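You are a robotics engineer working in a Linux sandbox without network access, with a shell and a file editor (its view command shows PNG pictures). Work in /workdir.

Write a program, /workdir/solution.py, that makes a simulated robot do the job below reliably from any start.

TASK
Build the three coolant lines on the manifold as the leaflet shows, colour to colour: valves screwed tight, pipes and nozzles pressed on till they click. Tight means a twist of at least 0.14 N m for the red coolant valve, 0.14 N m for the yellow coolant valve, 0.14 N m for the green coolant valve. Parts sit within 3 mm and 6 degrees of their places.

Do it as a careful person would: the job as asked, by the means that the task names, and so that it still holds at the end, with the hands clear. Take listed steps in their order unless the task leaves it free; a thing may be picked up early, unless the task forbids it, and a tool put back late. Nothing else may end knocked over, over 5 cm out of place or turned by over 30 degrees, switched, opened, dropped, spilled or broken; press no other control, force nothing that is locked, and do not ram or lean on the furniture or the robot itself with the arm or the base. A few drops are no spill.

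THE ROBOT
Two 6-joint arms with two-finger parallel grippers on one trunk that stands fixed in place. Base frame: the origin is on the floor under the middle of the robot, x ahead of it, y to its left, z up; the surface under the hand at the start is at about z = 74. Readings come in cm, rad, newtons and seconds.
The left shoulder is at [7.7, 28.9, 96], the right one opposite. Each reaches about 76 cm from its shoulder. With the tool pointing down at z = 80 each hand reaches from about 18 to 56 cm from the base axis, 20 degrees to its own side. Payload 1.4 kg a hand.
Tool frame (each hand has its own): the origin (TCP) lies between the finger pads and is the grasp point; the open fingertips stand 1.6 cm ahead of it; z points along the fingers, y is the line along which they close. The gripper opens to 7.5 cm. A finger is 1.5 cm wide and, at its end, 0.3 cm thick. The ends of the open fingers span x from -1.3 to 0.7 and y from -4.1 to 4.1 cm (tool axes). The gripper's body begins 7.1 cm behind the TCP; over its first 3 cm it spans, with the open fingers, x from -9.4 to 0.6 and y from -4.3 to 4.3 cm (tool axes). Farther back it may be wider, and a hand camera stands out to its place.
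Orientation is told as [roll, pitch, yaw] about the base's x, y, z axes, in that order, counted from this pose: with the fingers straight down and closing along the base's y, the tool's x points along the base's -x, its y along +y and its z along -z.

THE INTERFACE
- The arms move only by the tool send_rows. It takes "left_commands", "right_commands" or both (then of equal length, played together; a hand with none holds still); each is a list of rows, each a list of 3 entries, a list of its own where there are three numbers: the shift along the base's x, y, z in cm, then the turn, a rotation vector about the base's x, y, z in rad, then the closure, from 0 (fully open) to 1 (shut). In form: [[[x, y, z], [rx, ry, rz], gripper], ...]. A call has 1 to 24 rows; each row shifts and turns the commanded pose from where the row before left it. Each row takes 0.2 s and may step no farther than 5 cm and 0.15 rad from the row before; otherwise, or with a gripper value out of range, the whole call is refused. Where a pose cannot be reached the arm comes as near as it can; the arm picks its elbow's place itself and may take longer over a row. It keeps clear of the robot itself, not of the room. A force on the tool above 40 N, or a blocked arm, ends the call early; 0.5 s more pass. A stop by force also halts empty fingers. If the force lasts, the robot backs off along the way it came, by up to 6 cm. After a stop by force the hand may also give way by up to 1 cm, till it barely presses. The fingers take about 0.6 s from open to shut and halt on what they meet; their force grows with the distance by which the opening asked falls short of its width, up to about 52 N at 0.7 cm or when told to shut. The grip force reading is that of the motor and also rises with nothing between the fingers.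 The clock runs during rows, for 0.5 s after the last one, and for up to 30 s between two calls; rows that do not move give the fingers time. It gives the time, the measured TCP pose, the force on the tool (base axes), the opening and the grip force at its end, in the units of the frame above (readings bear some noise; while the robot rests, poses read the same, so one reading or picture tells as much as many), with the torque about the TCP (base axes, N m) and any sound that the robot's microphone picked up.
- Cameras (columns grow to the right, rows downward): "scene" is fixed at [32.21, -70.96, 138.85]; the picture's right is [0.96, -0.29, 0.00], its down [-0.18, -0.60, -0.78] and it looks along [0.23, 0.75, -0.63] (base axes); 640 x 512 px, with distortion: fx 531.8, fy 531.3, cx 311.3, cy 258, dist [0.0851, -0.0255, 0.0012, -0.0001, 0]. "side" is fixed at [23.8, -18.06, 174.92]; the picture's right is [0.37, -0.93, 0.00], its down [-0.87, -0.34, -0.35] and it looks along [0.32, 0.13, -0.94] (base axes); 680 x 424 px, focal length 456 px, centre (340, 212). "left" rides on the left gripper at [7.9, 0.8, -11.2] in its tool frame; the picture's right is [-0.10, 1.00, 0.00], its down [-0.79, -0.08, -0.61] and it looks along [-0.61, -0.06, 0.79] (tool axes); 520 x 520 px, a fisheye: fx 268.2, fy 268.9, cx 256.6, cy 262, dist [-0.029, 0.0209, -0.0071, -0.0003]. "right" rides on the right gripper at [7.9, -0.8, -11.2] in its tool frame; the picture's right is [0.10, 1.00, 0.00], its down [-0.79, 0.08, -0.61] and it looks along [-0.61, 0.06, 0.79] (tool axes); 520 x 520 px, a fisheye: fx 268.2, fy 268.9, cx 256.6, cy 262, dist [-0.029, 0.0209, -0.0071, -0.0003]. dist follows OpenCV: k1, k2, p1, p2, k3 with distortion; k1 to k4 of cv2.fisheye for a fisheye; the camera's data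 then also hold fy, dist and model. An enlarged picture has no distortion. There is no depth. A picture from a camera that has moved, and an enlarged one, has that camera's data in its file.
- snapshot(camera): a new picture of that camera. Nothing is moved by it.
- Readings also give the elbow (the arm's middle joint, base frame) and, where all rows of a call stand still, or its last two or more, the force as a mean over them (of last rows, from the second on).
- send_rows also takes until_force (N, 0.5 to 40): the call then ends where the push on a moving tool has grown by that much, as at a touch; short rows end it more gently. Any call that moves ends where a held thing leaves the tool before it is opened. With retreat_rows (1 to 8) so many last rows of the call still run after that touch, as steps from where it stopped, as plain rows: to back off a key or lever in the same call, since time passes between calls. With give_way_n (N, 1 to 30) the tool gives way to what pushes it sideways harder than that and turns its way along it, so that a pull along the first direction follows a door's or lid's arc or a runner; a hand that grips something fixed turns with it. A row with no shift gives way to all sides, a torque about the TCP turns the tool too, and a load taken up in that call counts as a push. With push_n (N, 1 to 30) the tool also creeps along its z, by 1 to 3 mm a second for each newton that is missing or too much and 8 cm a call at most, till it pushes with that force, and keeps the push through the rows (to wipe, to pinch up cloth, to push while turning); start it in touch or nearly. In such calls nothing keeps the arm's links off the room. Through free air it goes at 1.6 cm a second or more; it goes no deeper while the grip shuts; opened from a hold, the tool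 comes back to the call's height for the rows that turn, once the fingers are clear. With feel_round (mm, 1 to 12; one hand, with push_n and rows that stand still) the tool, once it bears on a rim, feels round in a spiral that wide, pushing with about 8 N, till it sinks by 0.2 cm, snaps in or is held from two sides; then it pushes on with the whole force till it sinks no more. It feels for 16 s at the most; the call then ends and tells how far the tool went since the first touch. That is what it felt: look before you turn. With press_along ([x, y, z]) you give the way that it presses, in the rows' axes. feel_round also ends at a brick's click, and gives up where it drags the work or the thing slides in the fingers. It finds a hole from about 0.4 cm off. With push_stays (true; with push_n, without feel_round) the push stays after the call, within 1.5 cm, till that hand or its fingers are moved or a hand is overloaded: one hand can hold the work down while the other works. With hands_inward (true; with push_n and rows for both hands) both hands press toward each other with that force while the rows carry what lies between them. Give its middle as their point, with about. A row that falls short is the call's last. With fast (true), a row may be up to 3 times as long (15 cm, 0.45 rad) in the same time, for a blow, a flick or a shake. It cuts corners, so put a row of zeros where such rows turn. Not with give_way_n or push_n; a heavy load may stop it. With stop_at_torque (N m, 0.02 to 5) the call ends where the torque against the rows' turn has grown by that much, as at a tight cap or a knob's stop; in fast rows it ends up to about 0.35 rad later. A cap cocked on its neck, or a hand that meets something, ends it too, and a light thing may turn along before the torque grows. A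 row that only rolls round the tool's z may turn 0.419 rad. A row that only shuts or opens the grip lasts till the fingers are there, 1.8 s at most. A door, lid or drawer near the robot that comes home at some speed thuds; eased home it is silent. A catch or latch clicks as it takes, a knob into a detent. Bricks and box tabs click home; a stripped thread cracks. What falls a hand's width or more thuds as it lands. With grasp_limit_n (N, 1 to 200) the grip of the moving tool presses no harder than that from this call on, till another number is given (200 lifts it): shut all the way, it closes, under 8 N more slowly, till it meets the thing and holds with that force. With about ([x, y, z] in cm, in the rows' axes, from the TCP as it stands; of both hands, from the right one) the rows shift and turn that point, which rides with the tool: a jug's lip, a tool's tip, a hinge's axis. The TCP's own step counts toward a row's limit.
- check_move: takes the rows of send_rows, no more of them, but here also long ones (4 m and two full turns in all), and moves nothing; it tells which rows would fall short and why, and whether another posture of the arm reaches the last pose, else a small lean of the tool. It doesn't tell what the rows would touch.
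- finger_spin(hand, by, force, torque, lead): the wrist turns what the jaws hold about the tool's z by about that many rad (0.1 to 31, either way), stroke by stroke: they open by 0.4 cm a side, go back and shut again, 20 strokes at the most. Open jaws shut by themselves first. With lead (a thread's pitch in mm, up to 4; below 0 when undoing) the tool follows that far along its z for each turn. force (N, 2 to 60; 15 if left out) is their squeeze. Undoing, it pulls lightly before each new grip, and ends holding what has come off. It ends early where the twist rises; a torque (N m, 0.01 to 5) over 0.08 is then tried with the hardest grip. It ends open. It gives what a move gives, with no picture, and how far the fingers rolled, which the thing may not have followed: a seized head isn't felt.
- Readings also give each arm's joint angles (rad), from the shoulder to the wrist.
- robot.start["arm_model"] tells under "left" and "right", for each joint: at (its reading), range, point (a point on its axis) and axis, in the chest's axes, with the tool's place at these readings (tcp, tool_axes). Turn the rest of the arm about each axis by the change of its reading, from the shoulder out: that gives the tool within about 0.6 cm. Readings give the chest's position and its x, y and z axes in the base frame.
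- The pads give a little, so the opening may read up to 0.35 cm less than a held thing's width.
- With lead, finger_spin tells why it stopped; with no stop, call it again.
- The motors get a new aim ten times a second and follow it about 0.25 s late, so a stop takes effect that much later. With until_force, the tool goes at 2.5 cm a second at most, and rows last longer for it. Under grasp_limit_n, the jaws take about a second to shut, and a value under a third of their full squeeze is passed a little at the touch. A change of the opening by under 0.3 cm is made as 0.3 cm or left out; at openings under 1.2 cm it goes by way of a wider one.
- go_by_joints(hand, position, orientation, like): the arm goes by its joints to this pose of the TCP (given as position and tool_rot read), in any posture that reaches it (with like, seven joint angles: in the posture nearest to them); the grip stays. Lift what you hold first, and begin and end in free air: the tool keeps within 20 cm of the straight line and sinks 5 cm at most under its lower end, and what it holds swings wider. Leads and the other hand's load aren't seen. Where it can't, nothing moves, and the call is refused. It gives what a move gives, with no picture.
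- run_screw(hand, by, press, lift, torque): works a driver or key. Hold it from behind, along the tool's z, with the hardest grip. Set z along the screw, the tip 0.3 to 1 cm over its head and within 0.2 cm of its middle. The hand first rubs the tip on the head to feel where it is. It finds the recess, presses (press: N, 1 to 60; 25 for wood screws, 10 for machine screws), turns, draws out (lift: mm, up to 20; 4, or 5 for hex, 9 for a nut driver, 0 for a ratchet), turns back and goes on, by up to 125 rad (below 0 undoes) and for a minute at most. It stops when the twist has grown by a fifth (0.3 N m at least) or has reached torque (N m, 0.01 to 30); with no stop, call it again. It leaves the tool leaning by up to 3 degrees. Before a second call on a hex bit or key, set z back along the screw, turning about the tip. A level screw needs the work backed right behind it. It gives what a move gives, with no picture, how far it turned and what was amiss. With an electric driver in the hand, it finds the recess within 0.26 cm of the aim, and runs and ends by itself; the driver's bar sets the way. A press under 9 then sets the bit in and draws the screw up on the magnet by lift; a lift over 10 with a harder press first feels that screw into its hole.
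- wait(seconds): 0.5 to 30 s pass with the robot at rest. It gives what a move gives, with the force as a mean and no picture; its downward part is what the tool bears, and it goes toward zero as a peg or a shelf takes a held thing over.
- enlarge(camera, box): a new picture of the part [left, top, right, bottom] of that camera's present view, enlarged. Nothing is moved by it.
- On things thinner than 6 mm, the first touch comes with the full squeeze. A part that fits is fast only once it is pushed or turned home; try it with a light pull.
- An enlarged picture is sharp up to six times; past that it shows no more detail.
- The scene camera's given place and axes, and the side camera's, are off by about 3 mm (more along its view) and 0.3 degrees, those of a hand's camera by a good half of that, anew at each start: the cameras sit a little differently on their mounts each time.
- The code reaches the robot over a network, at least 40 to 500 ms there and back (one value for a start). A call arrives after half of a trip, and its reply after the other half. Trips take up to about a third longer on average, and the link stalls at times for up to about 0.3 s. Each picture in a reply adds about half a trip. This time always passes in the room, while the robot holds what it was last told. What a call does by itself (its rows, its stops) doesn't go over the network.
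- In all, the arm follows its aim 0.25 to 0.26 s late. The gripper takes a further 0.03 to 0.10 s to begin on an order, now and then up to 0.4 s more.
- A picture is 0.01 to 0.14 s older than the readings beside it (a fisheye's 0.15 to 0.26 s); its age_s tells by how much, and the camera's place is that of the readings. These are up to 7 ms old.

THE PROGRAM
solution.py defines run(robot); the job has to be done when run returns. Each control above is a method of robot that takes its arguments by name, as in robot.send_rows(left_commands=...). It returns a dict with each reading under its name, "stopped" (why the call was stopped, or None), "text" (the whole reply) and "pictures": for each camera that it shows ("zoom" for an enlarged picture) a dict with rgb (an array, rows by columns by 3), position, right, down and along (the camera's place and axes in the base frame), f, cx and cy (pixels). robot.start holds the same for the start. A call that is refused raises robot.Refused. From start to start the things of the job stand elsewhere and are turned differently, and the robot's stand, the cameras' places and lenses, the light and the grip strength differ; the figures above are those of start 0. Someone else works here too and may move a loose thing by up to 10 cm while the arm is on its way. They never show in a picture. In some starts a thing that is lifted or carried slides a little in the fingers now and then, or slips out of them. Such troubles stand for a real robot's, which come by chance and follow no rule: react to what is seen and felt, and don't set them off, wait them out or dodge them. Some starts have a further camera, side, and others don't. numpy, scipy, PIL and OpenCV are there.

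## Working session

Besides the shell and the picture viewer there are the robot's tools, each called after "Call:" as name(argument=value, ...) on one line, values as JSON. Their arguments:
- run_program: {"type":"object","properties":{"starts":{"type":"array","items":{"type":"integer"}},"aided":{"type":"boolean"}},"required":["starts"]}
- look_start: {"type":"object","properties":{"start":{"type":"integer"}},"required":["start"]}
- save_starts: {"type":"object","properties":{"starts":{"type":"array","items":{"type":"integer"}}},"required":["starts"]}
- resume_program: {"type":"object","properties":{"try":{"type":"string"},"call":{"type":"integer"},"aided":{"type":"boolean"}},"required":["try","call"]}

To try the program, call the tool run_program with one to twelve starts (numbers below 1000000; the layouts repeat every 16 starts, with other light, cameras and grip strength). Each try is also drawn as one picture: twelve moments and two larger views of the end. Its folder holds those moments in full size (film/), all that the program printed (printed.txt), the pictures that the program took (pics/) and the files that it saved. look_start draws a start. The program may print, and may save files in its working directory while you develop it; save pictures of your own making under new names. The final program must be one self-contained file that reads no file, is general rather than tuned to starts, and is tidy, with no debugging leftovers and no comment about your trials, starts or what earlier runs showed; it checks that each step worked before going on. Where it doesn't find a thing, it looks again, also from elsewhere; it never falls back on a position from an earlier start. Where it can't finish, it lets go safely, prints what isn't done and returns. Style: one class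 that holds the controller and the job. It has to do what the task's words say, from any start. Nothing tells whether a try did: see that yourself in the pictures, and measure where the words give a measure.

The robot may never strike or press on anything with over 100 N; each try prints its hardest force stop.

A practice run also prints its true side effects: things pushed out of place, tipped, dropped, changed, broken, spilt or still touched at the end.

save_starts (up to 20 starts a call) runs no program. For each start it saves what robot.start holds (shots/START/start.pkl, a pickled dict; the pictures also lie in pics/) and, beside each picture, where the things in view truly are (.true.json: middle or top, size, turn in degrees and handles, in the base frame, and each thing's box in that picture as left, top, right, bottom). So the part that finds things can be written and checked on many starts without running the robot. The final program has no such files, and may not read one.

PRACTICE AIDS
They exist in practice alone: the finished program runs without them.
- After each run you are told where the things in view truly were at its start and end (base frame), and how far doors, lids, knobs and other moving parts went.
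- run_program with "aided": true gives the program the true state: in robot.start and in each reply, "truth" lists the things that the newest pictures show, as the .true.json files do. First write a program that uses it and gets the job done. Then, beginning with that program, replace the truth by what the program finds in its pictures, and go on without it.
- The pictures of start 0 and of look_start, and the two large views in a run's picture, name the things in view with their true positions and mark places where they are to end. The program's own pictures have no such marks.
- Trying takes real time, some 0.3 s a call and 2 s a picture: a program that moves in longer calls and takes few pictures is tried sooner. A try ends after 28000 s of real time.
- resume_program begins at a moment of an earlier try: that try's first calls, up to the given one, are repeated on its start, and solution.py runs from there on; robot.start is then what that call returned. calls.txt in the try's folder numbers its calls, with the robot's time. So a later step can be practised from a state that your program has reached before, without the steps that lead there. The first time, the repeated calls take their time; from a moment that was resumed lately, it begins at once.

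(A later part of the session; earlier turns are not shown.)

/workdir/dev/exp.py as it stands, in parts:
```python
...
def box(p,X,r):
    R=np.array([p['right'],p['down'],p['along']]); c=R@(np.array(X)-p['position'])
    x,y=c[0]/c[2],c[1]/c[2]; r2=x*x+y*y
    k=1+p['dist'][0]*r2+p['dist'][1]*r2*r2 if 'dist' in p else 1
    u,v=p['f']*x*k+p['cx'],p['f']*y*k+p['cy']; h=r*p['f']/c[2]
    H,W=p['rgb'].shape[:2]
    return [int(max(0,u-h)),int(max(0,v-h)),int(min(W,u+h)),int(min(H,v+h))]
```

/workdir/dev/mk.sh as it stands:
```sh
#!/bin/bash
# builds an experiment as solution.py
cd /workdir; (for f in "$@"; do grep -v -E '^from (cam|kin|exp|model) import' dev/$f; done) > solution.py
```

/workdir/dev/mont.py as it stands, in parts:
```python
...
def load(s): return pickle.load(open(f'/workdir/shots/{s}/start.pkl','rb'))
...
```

View /workdir/dev/a.png

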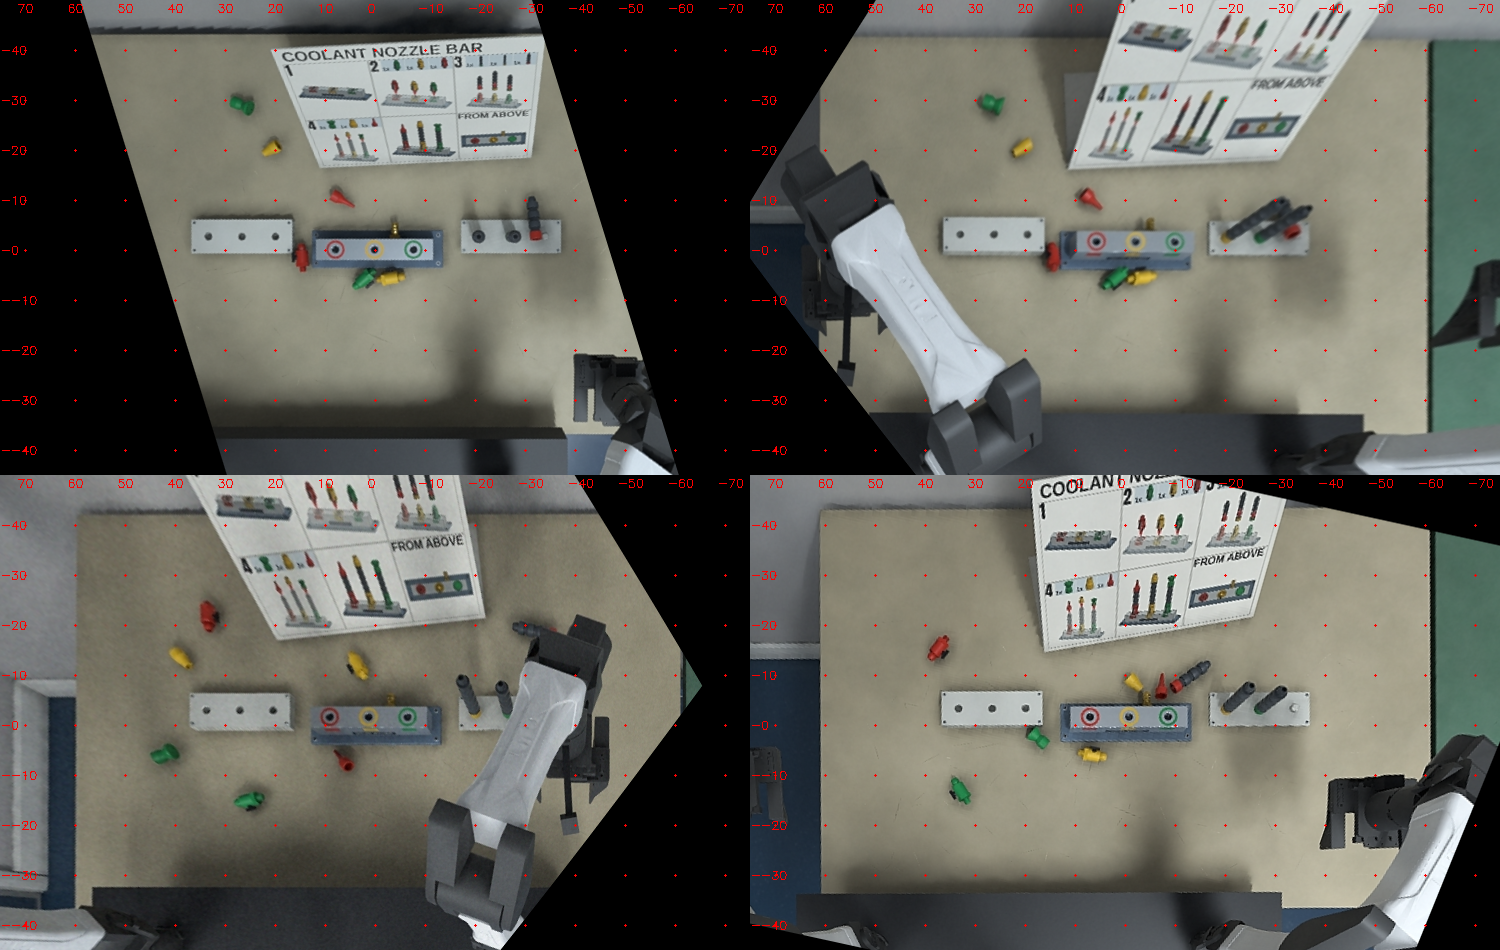

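```bash
cd /workdir/dev
mkdir -p src; cat > src/a_geo.py <<'E'
"""Builds the three coolant lines on the manifold: valves first, then pipes, then nozzles.

Lengths are in cm. Poses are 4x4 matrices in the bench frame: its origin lies on the table under
the middle port, x points to the leaflet, y to the red port and z up. A part's own z runs from its
foot (thread or socket) to its top. A twist is a shift followed by a rotation vector.
"""
from itertools import product
from types import SimpleNamespace as Record

import cv2
import numpy as np
from scipy.ndimage import gaussian_filter1d
from scipy.spatial.transform import Rotation

X, Y, Z = np.eye(3)
DEG = np.pi / 180


# ---------------------------------------------------------------- poses

def turn(vector):
    vector = np.array(vector, float)
    return Rotation.from_rotvec(vector.reshape(-1, 3)).as_matrix().reshape(vector.shape + (3,))


def spin(axis, angle):
    return turn(np.multiply.outer(angle, axis))


def pose(rotation=np.eye(3), place=(0, 0, 0)):
    rotation, place = np.asarray(rotation), np.asarray(place)
    result = np.zeros(np.broadcast_shapes(rotation.shape[:-2], place.shape[:-1]) + (4, 4))
    result[..., :3, :3], result[..., :3, 3], result[..., 3, 3] = rotation, place, 1
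    return result


def inverse(frame):
    return np.linalg.inv(frame)


def carry(frame, points):
    """Points given in a frame (or in each of a stack of frames), in the frame's parent."""
    points = np.asarray(points, float)
    shift = frame[..., :3, 3] if points.ndim == 1 else frame[..., None, :3, 3]
    return points @ np.swapaxes(frame[..., :3, :3], -1, -2) + shift


def moved(frame, twist, pivot=None):
    """The frame turned about the pivot (its own origin if none is given) and shifted."""
    rotation, place = turn(twist[3:]), frame[:3, 3]
    pivot = place if pivot is None else pivot
    return pose(rotation @ frame[:3, :3], pivot + rotation @ (place - pivot) + twist[:3])


def shifted(frame, shift):
    return pose(frame[..., :3, :3], frame[..., :3, 3] + shift)


def twist_between(start, end):
    rotation = Rotation.from_matrix(end[:3, :3] @ start[:3, :3].T)
    return np.r_[end[:3, 3] - start[:3, 3], rotation.as_rotvec()]


def length(vectors):
    return np.linalg.norm(vectors, axis=-1)


def unit(vectors):
    return vectors / (length(vectors)[..., None] + 1e-12)


def angle_between(a, b):
    return np.arctan2(length(np.cross(a, b)), np.sum(a * b, -1))


def aligning(a, b):
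    """The least rotation that takes direction a to direction b."""
    return turn(unit(np.cross(a, b)) * angle_between(a, b)[..., None])


def wrapped(angle):
    return (angle + np.pi) % (2 * np.pi) - np.pi


def circle(radius, height=0.0, count=32):
    angles = np.arange(count) * 2 * np.pi / count + np.pi / 2
    return np.c_[radius * np.cos(angles), radius * np.sin(angles), np.full(count, height)]


def corners(low, high):
    return np.array(list(product(*zip(low, high))), float)


def box_distance(points, low, high):
    beyond = np.maximum(np.subtract(low, points), points - high)
    return length(np.maximum(beyond, 0)) + np.minimum(beyond.max(-1), 0)

E
cat > src/b_models.py <<'E'

# ---------------------------------------------------------------- the things, as measured

TABLE_HEIGHT = 74.0
TABLE = ((-36, -61, -5), (42.5, 61, 0))
PORT_HEIGHT = 4.3
PORTS = {'red': np.array([0, 7.5, PORT_HEIGHT]), 'yellow': np.array([0, 0, PORT_HEIGHT]),
         'green': np.array([0, -7.5, PORT_HEIGHT])}
BAR = ((-2, -11.25, 0), (2, 11.25, PORT_HEIGHT))
PLATE = ((-3.75, -13, 0), (3.75, 13, 0.8))
BARB = ((2, -4.5, 1.5), (5.2, -2.3, 3.6))
VALVE_RACK = ((-0.85, 16.55, 0), (5.85, 36.45, 1.8))
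PIPE_RACK = ((-0.85, -36.45, 0), (5.85, -16.55, 0.8))
RACK_HOLES = [np.array([2.5, y, 1.8]) for y in (19.9, 26.5, 33.1)]
RACK_PEGS = [np.array([2.5, y, 0.8]) for y in (-19.9, -26.5, -33.1)]
FIXTURES = [BAR, PLATE, BARB, VALVE_RACK, PIPE_RACK]
LEAFLET = np.array([[0, -21, 0], [0, 21, 0], [13.5, 21, 26.5], [13.5, -21, 26.5]])
LEAFLET_DEPTH = 19.3
LEVER = ((-0.25, 1.5, 1.95), (0.25, 2.0, 3.95))


def part_shape(kind, pieces, extras=()):
    """A part made of convex turned pieces, each a paint and a list of (height, radius)."""
    solids = [(paint, np.vstack([circle(r, z) for z, r in outline])) for paint, outline in pieces]
    profile = np.array([point for _, outline in pieces for point in outline])
    return Record(kind=kind, solids=solids + list(extras), profile=profile, length=profile[-1, 0])


def ball(top):
    return [(top - drop, np.sqrt(0.85 ** 2 - (drop - 0.7) ** 2))
            for drop in (1.4, 1.2, 0.95, 0.7, 0.45, 0.2, 0)]


def valve_shape():
    pieces = [('own', [(0, 0.55), (0.1, 0.62), (1.1, 0.62)]),
              ('own', [(1.1, 1.15), (4.0, 1.15), (4.15, 1.0)]), ('own', ball(5.6))]
    hexagon = np.vstack([circle(1.385, z, 6) for z in (1.1, 1.75)])
    stem = circle(0.45, 0, 12)[:, [0, 2, 1]] + [0, 0, 2.95]
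    return part_shape('valve', pieces, [('own', hexagon), ('black', corners(*LEVER)),
                                        ('black', np.vstack([stem + Y, stem + 1.5 * Y]))])


def pipe_shape(beads):
    pieces = [('own', [(0, 1.2), (1.25, 1.2)]), ('grey', [(1.25, 1.2), (2.0, 0.9)])]
    for z in 2.0 * np.arange(1, beads + 1):
        pieces.append(('grey', [(z, 0.9), (z + 0.5, 1.2), (z + 1.25, 1.2), (z + 2, 0.9)]))
    z = 2.0 * beads + 2
    return part_shape('pipe', pieces + [('grey', [(z, 1.2), (z + 1.0, 1.2)]), ('grey', ball(z + 2.7))])


def nozzle_shape(*outlines):
    return part_shape('nozzle', [('own', outline) for outline in outlines])


SHAPES = {
    ('red', 'valve'): valve_shape(),
    ('yellow', 'valve'): valve_shape(),
    ('green', 'valve'): valve_shape(),
    ('red', 'pipe'): pipe_shape(2),
    ('yellow', 'pipe'): pipe_shape(4),
    ('green', 'pipe'): pipe_shape(3),
    ('red', 'nozzle'): nozzle_shape([(0, 1.2), (1.5, 1.2), (2.6, 0.6)], [(2.6, 0.6), (5.0, 0.25)]),
    ('yellow', 'nozzle'): nozzle_shape([(0, 1.2), (1.5, 1.2), (2.2, 0.92)], [(2.2, 0.92), (3.4, 0.75)]),
    ('green', 'nozzle'): nozzle_shape([(0, 1.2), (1.4, 1.2), (2.0, 0.85)],
                                      [(2.0, 0.85), (3.4, 1.5), (3.8, 1.5)]),
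}
RESTING_SLOPE = {('red', 'nozzle'): -14 * DEG, ('yellow', 'nozzle'): -12 * DEG,
                 ('green', 'nozzle'): 5 * DEG}


def fixture_edges():
    """Points on the edges of the manifold and the racks, with what lies on their inner side."""
    edges = []

    def add(points, inward, face, tone, rim=False):
        for point, way in zip(points, np.broadcast_to(inward, points.shape)):
            edges.append((point, way, face, tone, rim))

    def rectangle(middle, u, v, tone, step, rim):
        for along, out in ((u, v), (u, -v), (v, u), (v, -u)):
            spots = np.linspace(-0.85, 0.85, max(2, round(2 * length(along) / step)))
            add(middle + out + np.outer(spots, along), -unit(out), unit(np.cross(u, v)), tone, rim)

    for colour, port in PORTS.items():
        add(port + circle(1.28, 0, 24), circle(1, 0, 24), Z, colour)
        add(port + circle(1.78, 0, 24), -circle(1, 0, 24), Z, colour)
        rectangle(np.array([-2, port[1], 3.27]), 0.5 * Z, 1.4 * Y, colour, 0.5, False)
    for (low, high), tone in ((PLATE, 'blue'), (BAR, 'blue'), (VALVE_RACK, 'white'), (PIPE_RACK, 'white')):
        half = np.subtract(high, low) / 2
        rectangle(np.array(high) - half * [1, 1, 0], half[0] * X, half[1] * Y, tone, 1.2, True)
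    for hole in RACK_HOLES:
        add(hole + circle(0.72, 0, 12), -circle(1, 0, 12), Z, 'grey')
    points, inward, faces, tones, rims = map(np.array, zip(*edges))
    return Record(points=points, inward=inward, faces=faces, tones=tones, rims=rims)


FIXTURE_EDGES = fixture_edges()

E
cat > src/c_vision.py <<'E'

# ---------------------------------------------------------------- pictures

def given_pose(picture):
    u, _, v = np.linalg.svd(np.array([picture['right'], picture['down'], picture['along']]).T)
    return pose(u @ v, picture['position'])


def make_view(picture, frame, camera):
    return Record(camera=camera, frame=frame, image=np.float32(picture['rgb']),
                  focal=np.array([picture['f'], picture.get('fy', picture['f'])]),
                  centre=np.array([picture['cx'], picture['cy']]), model=picture.get('model'),
                  dist=picture.get('dist'), hidden=np.zeros(picture['rgb'].shape[:2], np.uint8))


def shrunk(view, factor):
    image = cv2.resize(view.image, None, fx=factor, fy=factor, interpolation=cv2.INTER_AREA)
    hidden = cv2.resize(view.hidden, image.shape[1::-1], interpolation=cv2.INTER_NEAREST)
    return Record(**{**vars(view), 'image': image, 'hidden': hidden, 'focal': view.focal * factor,
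                     'centre': (view.centre + 0.5) * factor - 0.5})


def distortion(view, square):
    k = view.dist
    terms = k[:4] if view.model == 'fisheye' else (k[0], k[1], k[4], 0)
    return 1 + square * (terms[0] + square * (terms[1] + square * (terms[2] + square * terms[3])))


def tangential(view, flat):
    x, y, (p, q) = flat[..., 0], flat[..., 1], view.dist[2:4]
    return np.stack([2 * p * x * y + q * (3 * x * x + y * y), p * (x * x + 3 * y * y) + 2 * q * x * y], -1)


def project(view, points):
    local = (points - view.frame[:3, 3]) @ view.frame[:3, :3]
    if view.model == 'fisheye':
        angle = np.minimum(np.arctan2(length(local[..., :2]), local[..., 2]), 1.6)[..., None]
        flat = unit(local[..., :2]) * angle * distortion(view, angle ** 2)
    else:
        flat = np.clip(local[..., :2] / np.maximum(local[..., 2:], 0.05), -8, 8)
        if view.model:
            flat = np.clip(flat, -1.2, 1.2)
            flat = flat * distortion(view, length(flat)[..., None] ** 2) + tangential(view, flat)
    return flat * view.focal + view.centre


def sight(view, pixels):
    """Unit rays through the pixels."""
    flat = seen = (pixels - view.centre) / view.focal
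    for _ in range(6 if view.model else 0):
        skew = 0 if view.model == 'fisheye' else tangential(view, flat)
        flat = (seen - skew) / distortion(view, length(flat)[..., None] ** 2)
    size = length(flat)[..., None]
    angle = size if view.model == 'fisheye' else np.arctan(size)
    return np.concatenate([unit(flat) * np.sin(angle), np.cos(angle)], -1) @ view.frame[:3, :3].T


def at_height(view, pixels, height):
    eye, rays = view.frame[:3, 3], sight(view, pixels)
    return eye + rays * (height - eye[2]) / np.minimum(rays[..., 2:], -1e-3)


def pixels_per_cm(view, point):
    ray = unit(point - view.frame[:3, 3])
    across = unit(np.cross(ray, view.frame[:3, 1]))
    steps = project(view, point + 0.1 * np.array([across, np.cross(ray, across)])) - project(view, point)
    return 10 * length(steps).mean()


def in_sight(view, pixels, border=4):
    """Whether the pixels lie in the picture and are not covered by the robot."""
    size = np.array(view.hidden.shape[::-1])
    inside = ((pixels >= border) & (pixels <= size - 1 - border)).all(-1)
    if view.model == 'fisheye':
        inside &= length((pixels - view.centre) / view.focal) < 0.97
    return inside & (sample(view.hidden, pixels) == 0)


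def sample(layer, pixels):
    spots = np.clip(np.rint(pixels), 0, np.array(layer.shape[1::-1]) - 1).astype(int)
    return layer[spots[..., 1], spots[..., 0]]


def fill(layer, pixels, value=1):
    hull = cv2.convexHull(np.float32(np.clip(pixels, -1e4, 1e4)))
    cv2.fillConvexPoly(layer, np.int32(np.rint(hull * 16)), value, shift=4)


def tone(rgb, name):
    """How strongly colours show the named paint; shading changes the coloured ones but little."""
    r, g, b = rgb[..., 0], rgb[..., 1], rgb[..., 2]
    if name == 'red':
        return (r - np.maximum(g, b)) / (r + 8)
    if name == 'yellow':
        return (np.minimum(r, g) - b - np.maximum(0.6 * r - g, 0)) / (np.maximum(r, g) + 8)
    if name == 'green':
        return 1.3 * (g - np.maximum(r, b)) / (g + 8)
    if name == 'blue':
        return 2.5 * (b - r) / (b + r + 8)
    if name == 'white':
        return 0.6 * np.log(b + 20)
    return -0.6 * np.log((r + g) / 2 + 20)


def paint_map(image, colour):
    """From 0 to 1, whether each pixel shows a part of this colour."""
    level = {'red': 0.42, 'yellow': 0.45, 'green': 0.27}[colour]
    return np.clip((tone(image, colour) - level) * 5 + 0.5, 0, 1)


def dark_map(image):
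    """From 0 to 1, whether each pixel shows the dark grey of a pipe or a lever."""
    table = np.median(image[::4, ::4].reshape(-1, 3), axis=0) + 1
    relative = image / table
    plain = np.clip(3 - 6 * np.ptp(relative, axis=-1) / (relative.max(-1) + 0.1), 0, 1)
    dark = np.clip((0.62 - relative[..., 0]) * 5 + 0.5, 0, 1)
    cool = np.clip((relative[..., 2] + 0.05) / (relative[..., 0] + 0.05) * 8 - 8, 0, 1)
    return dark * np.maximum(cool * plain, np.clip(2.5 - 10 * relative[..., 0], 0, 1))


def behind_fixtures(points, eye):
    way = eye - points + 1e-9
    covered = np.zeros(points.shape[:-1], bool)
    for low, high in FIXTURES:
        a, b = (np.add(low, 0.06) - points) / way, (np.subtract(high, 0.06) - points) / way
        enter, leave = np.minimum(a, b).max(-1), np.maximum(a, b).min(-1)
        covered |= (np.maximum(enter, 0) < leave) & (enter < 1)
    return covered


def draw_part(view, shape, frame):
    """A picture of the numbers (from 1) of the part's pieces, and each piece's corners in it."""
    layer = np.zeros(view.hidden.shape, np.uint8)
    solids = [carry(frame, vertices) for _, vertices in shape.solids]
    outlines = [project(view, vertices) for vertices in solids]
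    for i in np.argsort([-length(vertices.mean(0) - view.frame[:3, 3]) for vertices in solids]):
        fill(layer, outlines[i], int(i) + 1)
    return layer, solids, outlines


def part_outline(view, part, frame):
    """Points where the part's paint ends as seen in the view: places, inward normals and tones."""
    layer, solids, outlines = draw_part(view, part.shape, frame)
    paints = np.array(['none'] + [paint for paint, _ in part.shape.solids])
    step = max(0.12 * pixels_per_cm(view, frame[:3, 3]), 2)
    found = []
    for i, (vertices, pixels) in enumerate(zip(solids, outlines)):
        hull = cv2.convexHull(np.float32(pixels), returnPoints=False)[:, 0]
        hull = np.r_[hull, hull[0]]
        sides = np.diff(pixels[hull], axis=0)
        run = np.r_[0, np.cumsum(length(sides))]
        marks = np.arange(step / 2, min(run[-1], 400 * step), step)
        k = np.searchsorted(run, marks) - 1
        share = ((marks - run[k]) / (run[k + 1] - run[k]))[:, None]
        points = vertices[hull[k]] * (1 - share) + vertices[hull[k + 1]] * share
        spots, inward = project(view, points), unit(sides[k] @ [[0, 1], [-1, 0]])
        inward *= np.sign(np.sum((pixels.mean(0) - spots) * inward, 1))[:, None]
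        inner, outer = (paints[sample(layer, spots + side * inward)] for side in (2, -2.5))
        paint = paints[i + 1]
        keep = (inner == paint) & ((outer == 'none') | (outer == 'grey') & (paint == 'own'))
        found.append((points[keep], inward[keep],
                      np.full(keep.sum(), part.colour if paint == 'own' else 'grey', 'U6')))
    points, inward, tones = (np.concatenate(column) for column in zip(*found))
    keep = in_sight(view, project(view, points)) & ~behind_fixtures(points, view.frame[:3, 3])
    return points[keep], inward[keep], tones[keep]


def fixture_outline(view, covered):
    """The fixtures' edges that the view shows: places, inward normals and tones."""
    edges, eye = FIXTURE_EDGES, view.frame[:3, 3]
    pixels, back = project(view, edges.points), unit(eye - edges.points)
    along = project(view, edges.points + 0.01 * np.cross(edges.inward, edges.faces)) - pixels
    inward = unit(along @ [[0, 1], [-1, 0]])
    inward *= np.sign(np.sum((project(view, edges.points + 0.01 * edges.inward) - pixels) * inward, 1))[:, None]
    keep = (np.sum(back * edges.faces, 1) > 0.15) & (~edges.rims | (np.sum(back * edges.inward, 1) > 0))
    keep &= in_sight(view, pixels) & (sample(covered, pixels) == 0) & ~behind_fixtures(edges.points, eye)
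    return edges.points[keep], inward[keep], edges.tones[keep]


def match_edges(view, points, inward, tones, reach):
    """Seeks each edge along its normal. Gives its offset (px), whether it is there, and the
    offset's change per cm of the point's shift."""
    if not len(points):
        return np.zeros(0), np.zeros(0, bool), np.zeros((0, 3))
    pixels, steps = project(view, points), np.arange(-reach - 4, reach + 4.1, 0.5)
    line = pixels[:, None] + steps[:, None] * inward[:, None]
    across = (inward @ [[0, 1], [-1, 0]])[:, None]
    colours = sum(cv2.remap(view.image, np.float32(line + side * across), None, cv2.INTER_LINEAR,
                            borderMode=cv2.BORDER_REPLICATE) for side in (-1, 0, 1)) / 3
    profile = np.zeros(line.shape[:2])
    for name in set(tones):
        profile[tones == name] = tone(colours[tones == name], name)
    slope = 2 * gaussian_filter1d(profile, 2.0, axis=1, order=1)
    peak = np.argmax(slope[:, 8:-8] * np.exp(-0.5 * (steps[8:-8] / reach) ** 2), axis=1) + 8
    rows = np.arange(len(peak))
    for _ in range(2):
        peak += np.sign(slope[rows, peak + 1] - slope[rows, peak - 1]).astype(int) * (
            np.maximum(slope[rows, peak + 1], slope[rows, peak - 1]) > slope[rows, peak])
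    a, b, c = (slope[rows, peak + k] for k in (-1, 0, 1))
    there = (b >= np.maximum(a, c)) & (b > 0.018)
    offset = steps[peak] + there * 0.25 * (a - c) / np.minimum(a - 2 * b + c, -1e-9)
    change = project(view, points[:, None] + 1e-3 * np.eye(3)) - pixels[:, None]
    return offset, there, np.sum(change * inward[:, None], -1) / 1e-3


def edge_terms(view, outline, reach, pivot):
    """The edges as weighted linear equations for a twist of their body about the pivot."""
    offset, there, change = match_edges(view, *outline, reach)
    rows = np.c_[change, np.cross(outline[0] - pivot, change)]
    noise = np.hypot(0.3 + 0.1 * (reach - 3), 0.012 * length(change))
    return Record(rows=(rows / noise[:, None])[there], values=(offset / noise)[there], expected=len(offset),
                  close=int(np.sum(there & (np.abs(offset) < 2 * noise))))


def solve_robustly(rows, values, stiffness, pull):
    """Least squares that discounts outliers, with a Gaussian prior. Gives the step and what the
    data alone tell about it. Neighbouring edge points err alike, so each counts for less."""
    step = np.zeros(rows.shape[1])
    for width in (8, 4, 2, 1.5, 1.5):
        weights = 0.25 / (1 + ((values - rows @ step) / width) ** 2)
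        information = rows.T @ (rows * weights[:, None])
        step = np.linalg.solve(information + stiffness, rows.T @ (values * weights) + stiffness @ pull)
    return step, information


def middle(part, frame=None):
    return carry(part.frame if frame is None else frame, Z * part.shape.length / 2)


def fit_part(views, part, frame, spread, reach=0.35):
    """Moves the part's pose till its outline lies on the edges in the views. The spread is the
    covariance of the starting pose about the part's middle. Gives the pose, the share of the
    outline that was found, and the pose's new covariance."""
    stiffness, done, share, information = np.linalg.inv(spread), np.zeros(6), 0, 0
    for scale in (1, 0.6, 0.3, 0.1, 0.1):
        pivot = middle(part, frame)
        terms = [edge_terms(view, part_outline(view, part, frame),
                            max(3, round(scale * reach * pixels_per_cm(view, pivot))), pivot) for view in views]
        share = sum(t.close for t in terms) / max(sum(t.expected for t in terms), 25)
        step, information = solve_robustly(np.vstack([t.rows for t in terms]),
                                           np.concatenate([t.values for t in terms]), stiffness, -done)
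        frame, done = moved(frame, step, pivot), done + step
    return frame, share, np.linalg.inv(information + stiffness)


def fit_camera(view, covered_by, pivot, spread, reaches):
    """Moves the view till the fixtures' edges fit. Gives the twist about the pivot, what the
    picture tells about that twist, and the counts of edge points found and expected."""
    stiffness, start, done = np.linalg.inv(spread), view.frame, np.zeros(6)
    for reach in reaches:
        terms = edge_terms(view, fixture_outline(view, covered_by(view)), reach, pivot + done[:3])
        step, information = solve_robustly(-terms.rows, terms.values, stiffness, -done)
        done = done + step
        view.frame = moved(start, done, pivot)
    return done, information, terms.close, terms.expected


def spread_of(shifts, turns):
    return np.diag(np.r_[np.broadcast_to(shifts, 3), np.broadcast_to(turns, 3)] ** 2)


def ring_maps(view, pixels):
    """For each port colour, its tone at the pixels; zero where they are out of sight."""
    colours = cv2.remap(view.image, np.float32(pixels), None, cv2.INTER_LINEAR)
    return {colour: np.float32(tone(colours, colour) * in_sight(view, pixels)) for colour in PORTS}


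def find_ports(view, centre, size, height, headings):
    """Seeks the row of three coloured rings in a square of the level plane at this height. Gives
    the score and the bench's pose."""
    step = 0.15
    ticks = np.arange(-size, size, step)
    x, y = np.meshgrid(centre[0] + ticks, centre[1] + ticks, indexing='ij')
    maps = ring_maps(view, project(view, np.stack([x, y, np.full_like(x, height)], -1)))
    offsets = np.arange(-17, 18) * step
    radius = np.hypot(*np.meshgrid(offsets, offsets))
    bands = [np.float32(np.abs(radius - r) < 0.25) for r in (1.53, 0.6, 2.25)]
    for colour, layer in maps.items():
        ring, hole, outside = (cv2.filter2D(layer, -1, band / band.sum()) for band in bands)
        maps[colour] = np.pad(cv2.dilate(ring - np.maximum(hole, outside), np.ones((3, 3))), 60)
    best = (0, None)
    for heading in headings:
        scores = []
        for colour, port in PORTS.items():
            i, j = 60 + np.rint(spin(Z, heading) @ port / step).astype(int)[:2]
            scores.append(maps[colour][i:i + len(ticks), j:j + len(ticks)])
        score = np.min(scores, axis=0) * 0.7 + np.sum(scores, axis=0) * 0.1
        spot = np.unravel_index(score.argmax(), score.shape)
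        if score[spot] > best[0]:
            best = (score[spot], pose(spin(Z, heading), [x[spot], y[spot], height - PORT_HEIGHT]))
    return best


def lying(part, heading, slope=0.0, roll=0.0):
    """The attitude of a part whose top points to the heading; a valve's lever is then level."""
    slope = slope + RESTING_SLOPE.get((part.colour, part.shape.kind), 0)
    return spin(Z, heading) @ spin(Y, np.pi / 2 - slope) @ spin(Z, roll)


def centred(part, rotation, place):
    return pose(rotation, place - rotation[..., 2] * part.shape.length / 2)


def attitudes(part):
    """The ways in which the part can rest, each with the height of its middle."""
    valve, half = part.shape.kind == 'valve', part.shape.length / 2
    ways = [(lying(part, heading, slope, roll), 1.2 + half * abs(slope) * 0.7)
            for heading in np.arange(0, 360, 10 if half > 3 else 15) * DEG
            for slope in (0, 16 * DEG, -16 * DEG) for roll in ((0, np.pi) if valve else (0,))]
    for heading in np.arange(0, 360, 45 if valve else 360) * DEG:
        ways.append((spin(Z, heading), half + (0 if part.shape.kind == 'nozzle' else 0.75)))
    if part.shape.kind == 'nozzle':
        ways.append((spin(X, np.pi), half))
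    return ways


def paint_layers(view, part, frame):
    """Where the part's colour and its dark paint should show."""
    layer = draw_part(view, part.shape, frame)[0]
    paints = np.array(['none'] + [paint for paint, _ in part.shape.solids])
    own = np.uint8(paints == 'own')[layer]
    return own, np.uint8(layer > 0) - own


def evidence_maps(view, colour, unknown):
    """For the colour and for dark paint: from -1 (not there) to 1 (there), 0 where unknown."""
    known = (unknown == 0) & (view.hidden == 0)
    return [np.float32((2 * layer - 1) * known) for layer in (paint_map(view.image, colour), dark_map(view.image))]


def stencils(view, part, frame):
    """Weights for the evidence maps that add up to 1 if the picture shows just this part."""
    own, dark = paint_layers(view, part, frame)
    width = 2 * max(1, round(0.3 * pixels_per_cm(view, middle(part, frame)))) + 1
    grown = [cv2.dilate(layer, cv2.getStructuringElement(cv2.MORPH_ELLIPSE, (width, width))) - layer
             for layer in (own, own | dark)]
    pipe = part.shape.kind == 'pipe'
    layers = [(own - 1.0 * grown[0]) * (2 if pipe else 1), (dark - 0.5 * grown[1] * pipe)]
    total = sum(np.abs(layer).sum() for layer in layers) + 1e-9
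    return [np.float32(layer / total) for layer in layers]


def likeness(view, part, frame, evidence):
    return float(sum(np.sum(a * b) for a, b in zip(stencils(view, part, frame), evidence)))


def likely_poses(view, part, pixel, unknown, count=5):
    """The best few resting poses of the part whose colour covers about this pixel."""
    factor = min(1, 8 / pixels_per_cm(view, at_height(view, pixel, 1.2)))
    small = shrunk(view, factor)
    evidence = evidence_maps(small, part.colour, cv2.resize(unknown, small.hidden.shape[::-1]))
    pixel, slack, results = (pixel + 0.5) * factor - 0.5, 20, []
    evidence = [np.pad(layer, slack) for layer in evidence]
    for rotation, height in attitudes(part):
        anchor = rotation[:, 2] * (0.6 - part.shape.length / 2) * (part.shape.kind == 'pipe')
        start = at_height(small, pixel, height + anchor[2])
        weights = stencils(small, part, centred(part, rotation, start - anchor))
        x, y, w, h = cv2.boundingRect(np.uint8((weights[0] != 0) | (weights[1] != 0)))
        if not w:
            continue
        scores = sum(cv2.matchTemplate(layer[y:y + h + 2 * slack, x:x + w + 2 * slack],
                                       weight[y:y + h, x:x + w], cv2.TM_CCORR)
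                     for layer, weight in zip(evidence, weights))
        _, score, _, spot = cv2.minMaxLoc(scores)
        place = at_height(small, pixel + spot - slack, height + anchor[2]) - anchor
        results.append((score, centred(part, rotation, place)))
    chosen = []
    for score, frame in sorted(results, key=lambda result: -result[0]):
        axes = slice(1, 3) if part.shape.kind == 'valve' else slice(2, 3)
        if all(angle_between(frame[:3, axes].T, other[:3, axes].T).max() > 25 * DEG for _, other in chosen):
            chosen.append((score, frame))
        if len(chosen) == count:
            break
    return chosen

E
cat > lib.py <<'E'
import glob,pickle,json,sys,time
for f in sorted(glob.glob('/workdir/dev/src/*.py')): exec(compile(open(f).read(),f,'exec'))
np.set_printoptions(precision=2,suppress=True,linewidth=170)
def overlay(view,outl,k=1):
    im=cv2.resize(np.uint8(view.image[:,:,::-1]),None,fx=k,fy=k)
    for u in project(view,outl):
        cv2.circle(im,tuple(np.rint((u+.5)*k-.5).astype(int)),1 if k>1 else 0,(255,255,0),-1)
    return im
def truth(s):
    T={}
    for f in glob.glob(f'/workdir/shots/{s%16}/pics/*.true.json'):
        for t in json.load(open(f))['things']:
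            n=t['name'].split(); key=({'short':'red','long':'yellow','medium':'green'}.get(n[0],n[0]),n[-1]); T[key]=t
    return T
def true_bench(s):
    t=truth(s)['yellow','pipe']; R=spin(Z,(t['yaw']+90)*DEG); return pose(R,np.r_[t['centre'][:2],74]-R@[2.5,-19.9,0])
E
cat > t1.py <<'E'
from lib import *
for s in range(16):
    S=pickle.load(open(f'/workdir/shots/{s}/start.pkl','rb')); o=[]
    for c in ('scene','side'):
        p=S['pictures'][c]; v=make_view(p,given_pose(p),c); t=time.time()
        sc,B=find_ports(v,(45,0),55,78.3,np.arange(-100,100,2)*DEG)
        o.append(f"{sc:.2f} {twist_between(true_bench(s),B)[[0,1,5]]} {time.time()-t:.1f}s")
    print(s,*o)
E
python3 t1.py
```

```text
0 0.37 [-0.15 -0.1   0.  ] 1.7s 0.05 [-0.3 -0.1  0. ] 1.6s
1 0.27 [-0.45 -0.85  0.  ] 1.5s 0.30 [-0.    0.05  0.  ] 1.5s
2 0.36 [-1.05  0.05  0.  ] 2.7s 0.20 [-0.   -0.25  0.  ] 1.5s
3 0.20 [-0.1   0.01 -0.02] 1.7s 0.06 [56.9  75.76  1.59] 1.6s
4 0.20 [-0.9 -0.2  0. ] 1.8s 0.20 [-0.   -0.65  0.  ] 1.3s
5 0.34 [-0.75 -0.25  0.  ] 1.5s 0.18 [ 0.15 -0.55  0.  ] 1.1s
6 0.38 [-0.45 -0.6   0.  ] 1.1s 0.32 [ 0.3  -0.15  0.  ] 1.0s
7 0.15 [-0.15 -0.25  0.  ] 1.0s 0.07 [-0.3 -0.1  0. ] 1.0s
8 0.28 [-0.3  0.2  0. ] 1.3s 0.06 [0.15 0.8  0.  ] 1.1s
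9 0.18 [-0.3  0.2  0. ] 1.3s 0.31 [ 0.15 -0.7   0.  ] 1.5s
10 0.32 [ 0.45 -1.15  0.  ] 1.5s 0.06 [0.15 0.05 0.  ] 1.5s
11 0.27 [-0.45 -0.45  0.  ] 1.5s 0.31 [-0.    0.45  0.  ] 1.4s
12 0.22 [-0.15 -0.4   0.  ] 2.5s 0.28 [-0.  -0.1  0. ] 1.7s
13 0.31 [0.3 1.1 0. ] 1.4s 0.19 [-0.75 -0.55  0.  ] 2.0s
14 0.25 [-0.  -0.8  0. ] 1.6s 0.22 [-0.3   0.25  0.  ] 1.7s
15 0.36 [-0.15 -0.1   0.  ] 1.6s 0.22 [-0.45 -0.1   0.  ] 1.6s
```

```bash
cd /workdir/dev; cat > t2.py <<'E'
from lib import *
res=[]; ims=[]
for s in (15,9,11):
    S,out=pickle.load(open(f'/workdir/runs/003_start{s}/z.pkl','rb')); B=true_bench(s); T=truth(s)
    for c in ('side','scene'):
        p=S['pictures'][c]; v=make_view(p,inverse(B)@given_pose(p),c); F0=v.frame
        r=fit_camera(v,lambda v:v.hidden,F0[:3,3],spread_of(.4,.4*DEG),[8,5,3,3])
        z=[p for cc,n,p in out if cc==c and n=='man'][0]; vz=make_view(z,v.frame,c)
        r2=fit_camera(vz,lambda v:v.hidden,v.frame[:3,3],np.linalg.inv(r[1]+np.linalg.inv(spread_of(.4,.4*DEG))),[5,3,3])
        print(s,c,r[2:],r2[2:],twist_between(F0,vz.frame)*[1,1,1,57,57,57])
        for cc,n,p in out:
            if cc!=c or ' ' not in n: continue
            n=n.split(); key=({'short':'red','long':'yellow','medium':'green'}.get(n[0],n[0]),n[-1])
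            v=make_view(p,vz.frame,c); part=Record(colour=key[0],shape=SHAPES[key]); tc=carry(inverse(B),T[key]['centre'])
            m=paint_map(v.image,key[0])>.5; k,lab,st,cen=cv2.connectedComponentsWithStats(np.uint8(m))
            cand=[i for i in range(1,k) if st[i,4]>400]
            if not cand: print('none',key); continue
            pix=cen[min(cand,key=lambda i:length(cen[i]-project(v,tc)))]
            t=time.time(); H=likely_poses(v,part,pix,v.hidden); t1=time.time()-t; ev=evidence_maps(v,key[0],v.hidden); R=[]
            for sc,F in H:
                F,sh,cov=fit_part([v],part,F,spread_of([.5,.5,.15],.15)); R.append((likeness(v,part,F,ev),sh,sc,F))
            R.sort(key=lambda r:-r[0]-r[1]*.3); F=R[0][3]
            if c=='side' and s!=11: print('  ',key,np.array([r[:3] for r in R[:3]]).ravel(),middle(part,F)-tc,round(angle_between(F[:3,2],Z)/DEG),T[key]['tilt'],f'{t1:.1f} {time.time()-t:.1f}')
            res.append((s,c,key,v,F,R[0][:2]))
            if c=='side' and s!=11: ims.append(overlay(v,part_outline(v,part,F)[0])[82:342,210:470])
pickle.dump(res,open('fits.pkl','wb'))
cv2.imwrite('a.png',np.vstack([np.hstack(ims[i:i+6]) for i in (0,6,12)]))
E
python3 t2.py
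```

```text
15 side (129, 327) (197, 244) [ 0.3   0.17 -0.02 -0.14 -0.06  0.2 ]
   ('red', 'valve') [0.87 0.55 0.77 0.74 0.48 0.6  0.74 0.48 0.66] [0.31 0.17 0.09] 88 90 1.0 1.9
   ('red', 'pipe') [0.82 0.48 0.67 0.6  0.31 0.38 0.38 0.09 0.28] [0.01 0.   0.17] 93 90 0.5 0.9
   ('red', 'nozzle') [0.87 0.8  0.73 0.7  0.35 0.62 0.7  0.25 0.59] [-0.08  0.01  0.28] 100 104 0.1 0.5
   ('yellow', 'valve') [0.86 0.66 0.75 0.72 0.32 0.65 0.72 0.25 0.67] [-0.4   0.05  0.15] 84 90 0.5 0.8
none ('yellow', 'pipe')
   ('yellow', 'nozzle') [0.86 0.77 0.78 0.86 0.72 0.77 0.74 0.28 0.65] [-0.1  -0.03  0.39] 103 102 0.1 0.4
   ('green', 'valve') [0.91 0.58 0.86 0.76 0.45 0.7  0.73 0.26 0.73] [ 0.22 -0.1   0.21] 92 90 0.4 0.7
   ('green', 'pipe') [0.74 0.63 0.81 0.37 0.28 0.29 0.24 0.12 0.22] [ 0.14 -0.19 -0.03] 2 0 0.4 0.8
   ('green', 'nozzle') [0.93 0.79 0.86 0.79 0.33 0.77 0.72 0.25 0.7 ] [ 0.14 -0.08 -0.16] 84 85 0.2 0.4
15 scene (233, 317) (215, 255) [-0.21 -0.01 -0.42 -0.02 -0.29  0.16]
9 side (236, 336) (173, 214) [-0.47  0.46 -0.05  0.04 -0.06  0.02]
   ('red', 'valve') [0.86 0.73 0.77 0.86 0.7  0.67 0.7  0.59 0.62] [ 0.09 -0.41  0.33] 89 94 0.4 1.0
   ('red', 'pipe') [0.86 0.42 0.75 0.77 0.42 0.65 0.66 0.4  0.63] [ 0.09 -0.04  0.15] 109 105 0.5 0.8
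   ('red', 'nozzle') [0.88 0.75 0.8  0.73 0.32 0.71 0.71 0.24 0.67] [ 0.04 -0.05  0.28] 103 104 0.1 0.4
   ('yellow', 'valve') [0.75 0.56 0.61 0.73 0.58 0.6  0.68 0.29 0.53] [-0.32 -0.12  0.52] 86 90 0.5 0.9
none ('yellow', 'pipe')
   ('yellow', 'nozzle') [0.8  0.73 0.75 0.8  0.67 0.71 0.64 0.33 0.57] [-0.02 -0.11  0.36] 99 102 0.1 0.5
   ('green', 'valve') [0.79 0.32 0.68 0.72 0.32 0.61 0.69 0.37 0.62] [0.18 0.38 0.03] 102 94 0.4 0.6
none ('green', 'pipe')
   ('green', 'nozzle') [0.95 0.95 0.78 0.95 0.94 0.82 0.94 0.76 0.67] [0.04 0.02 0.18] 85 85 0.1 0.4
9 scene (148, 317) (227, 254) [ 0.39 -0.14 -0.04 -0.22  0.13  0.21]
11 side (141, 327) (234, 268) [ 0.03 -0.03 -0.52 -0.29 -0.12 -0.14]
11 scene (162, 318) (234, 257) [-0.09 -0.23  0.21  0.26 -0.13  0.11]Traceback (most recent call last):
  File "/workdir/dev/t2.py", line 27, in <module>
    cv2.imwrite('a.png',np.vstack([np.hstack(ims[i:i+6]) for i in (0,6,12)]))
                        ~~~~~~~~~^^^^^^^^^^^^^^^^^^^^^^^^^^^^^^^^^^^^^^^^^^^
    return _nx.concatenate(arrs, 0, dtype=dtype, casting=casting)
           ~~~~~~~~~~~~~~~^^^^^^^^^^^^^^^^^^^^^^^^^^^^^^^^^^^^^^^
ValueError: all the input array dimensions except for the concatenation axis must match exactly, but along dimension 1, the array at index 0 has size 1560 and the array at index 2 has size 780
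```

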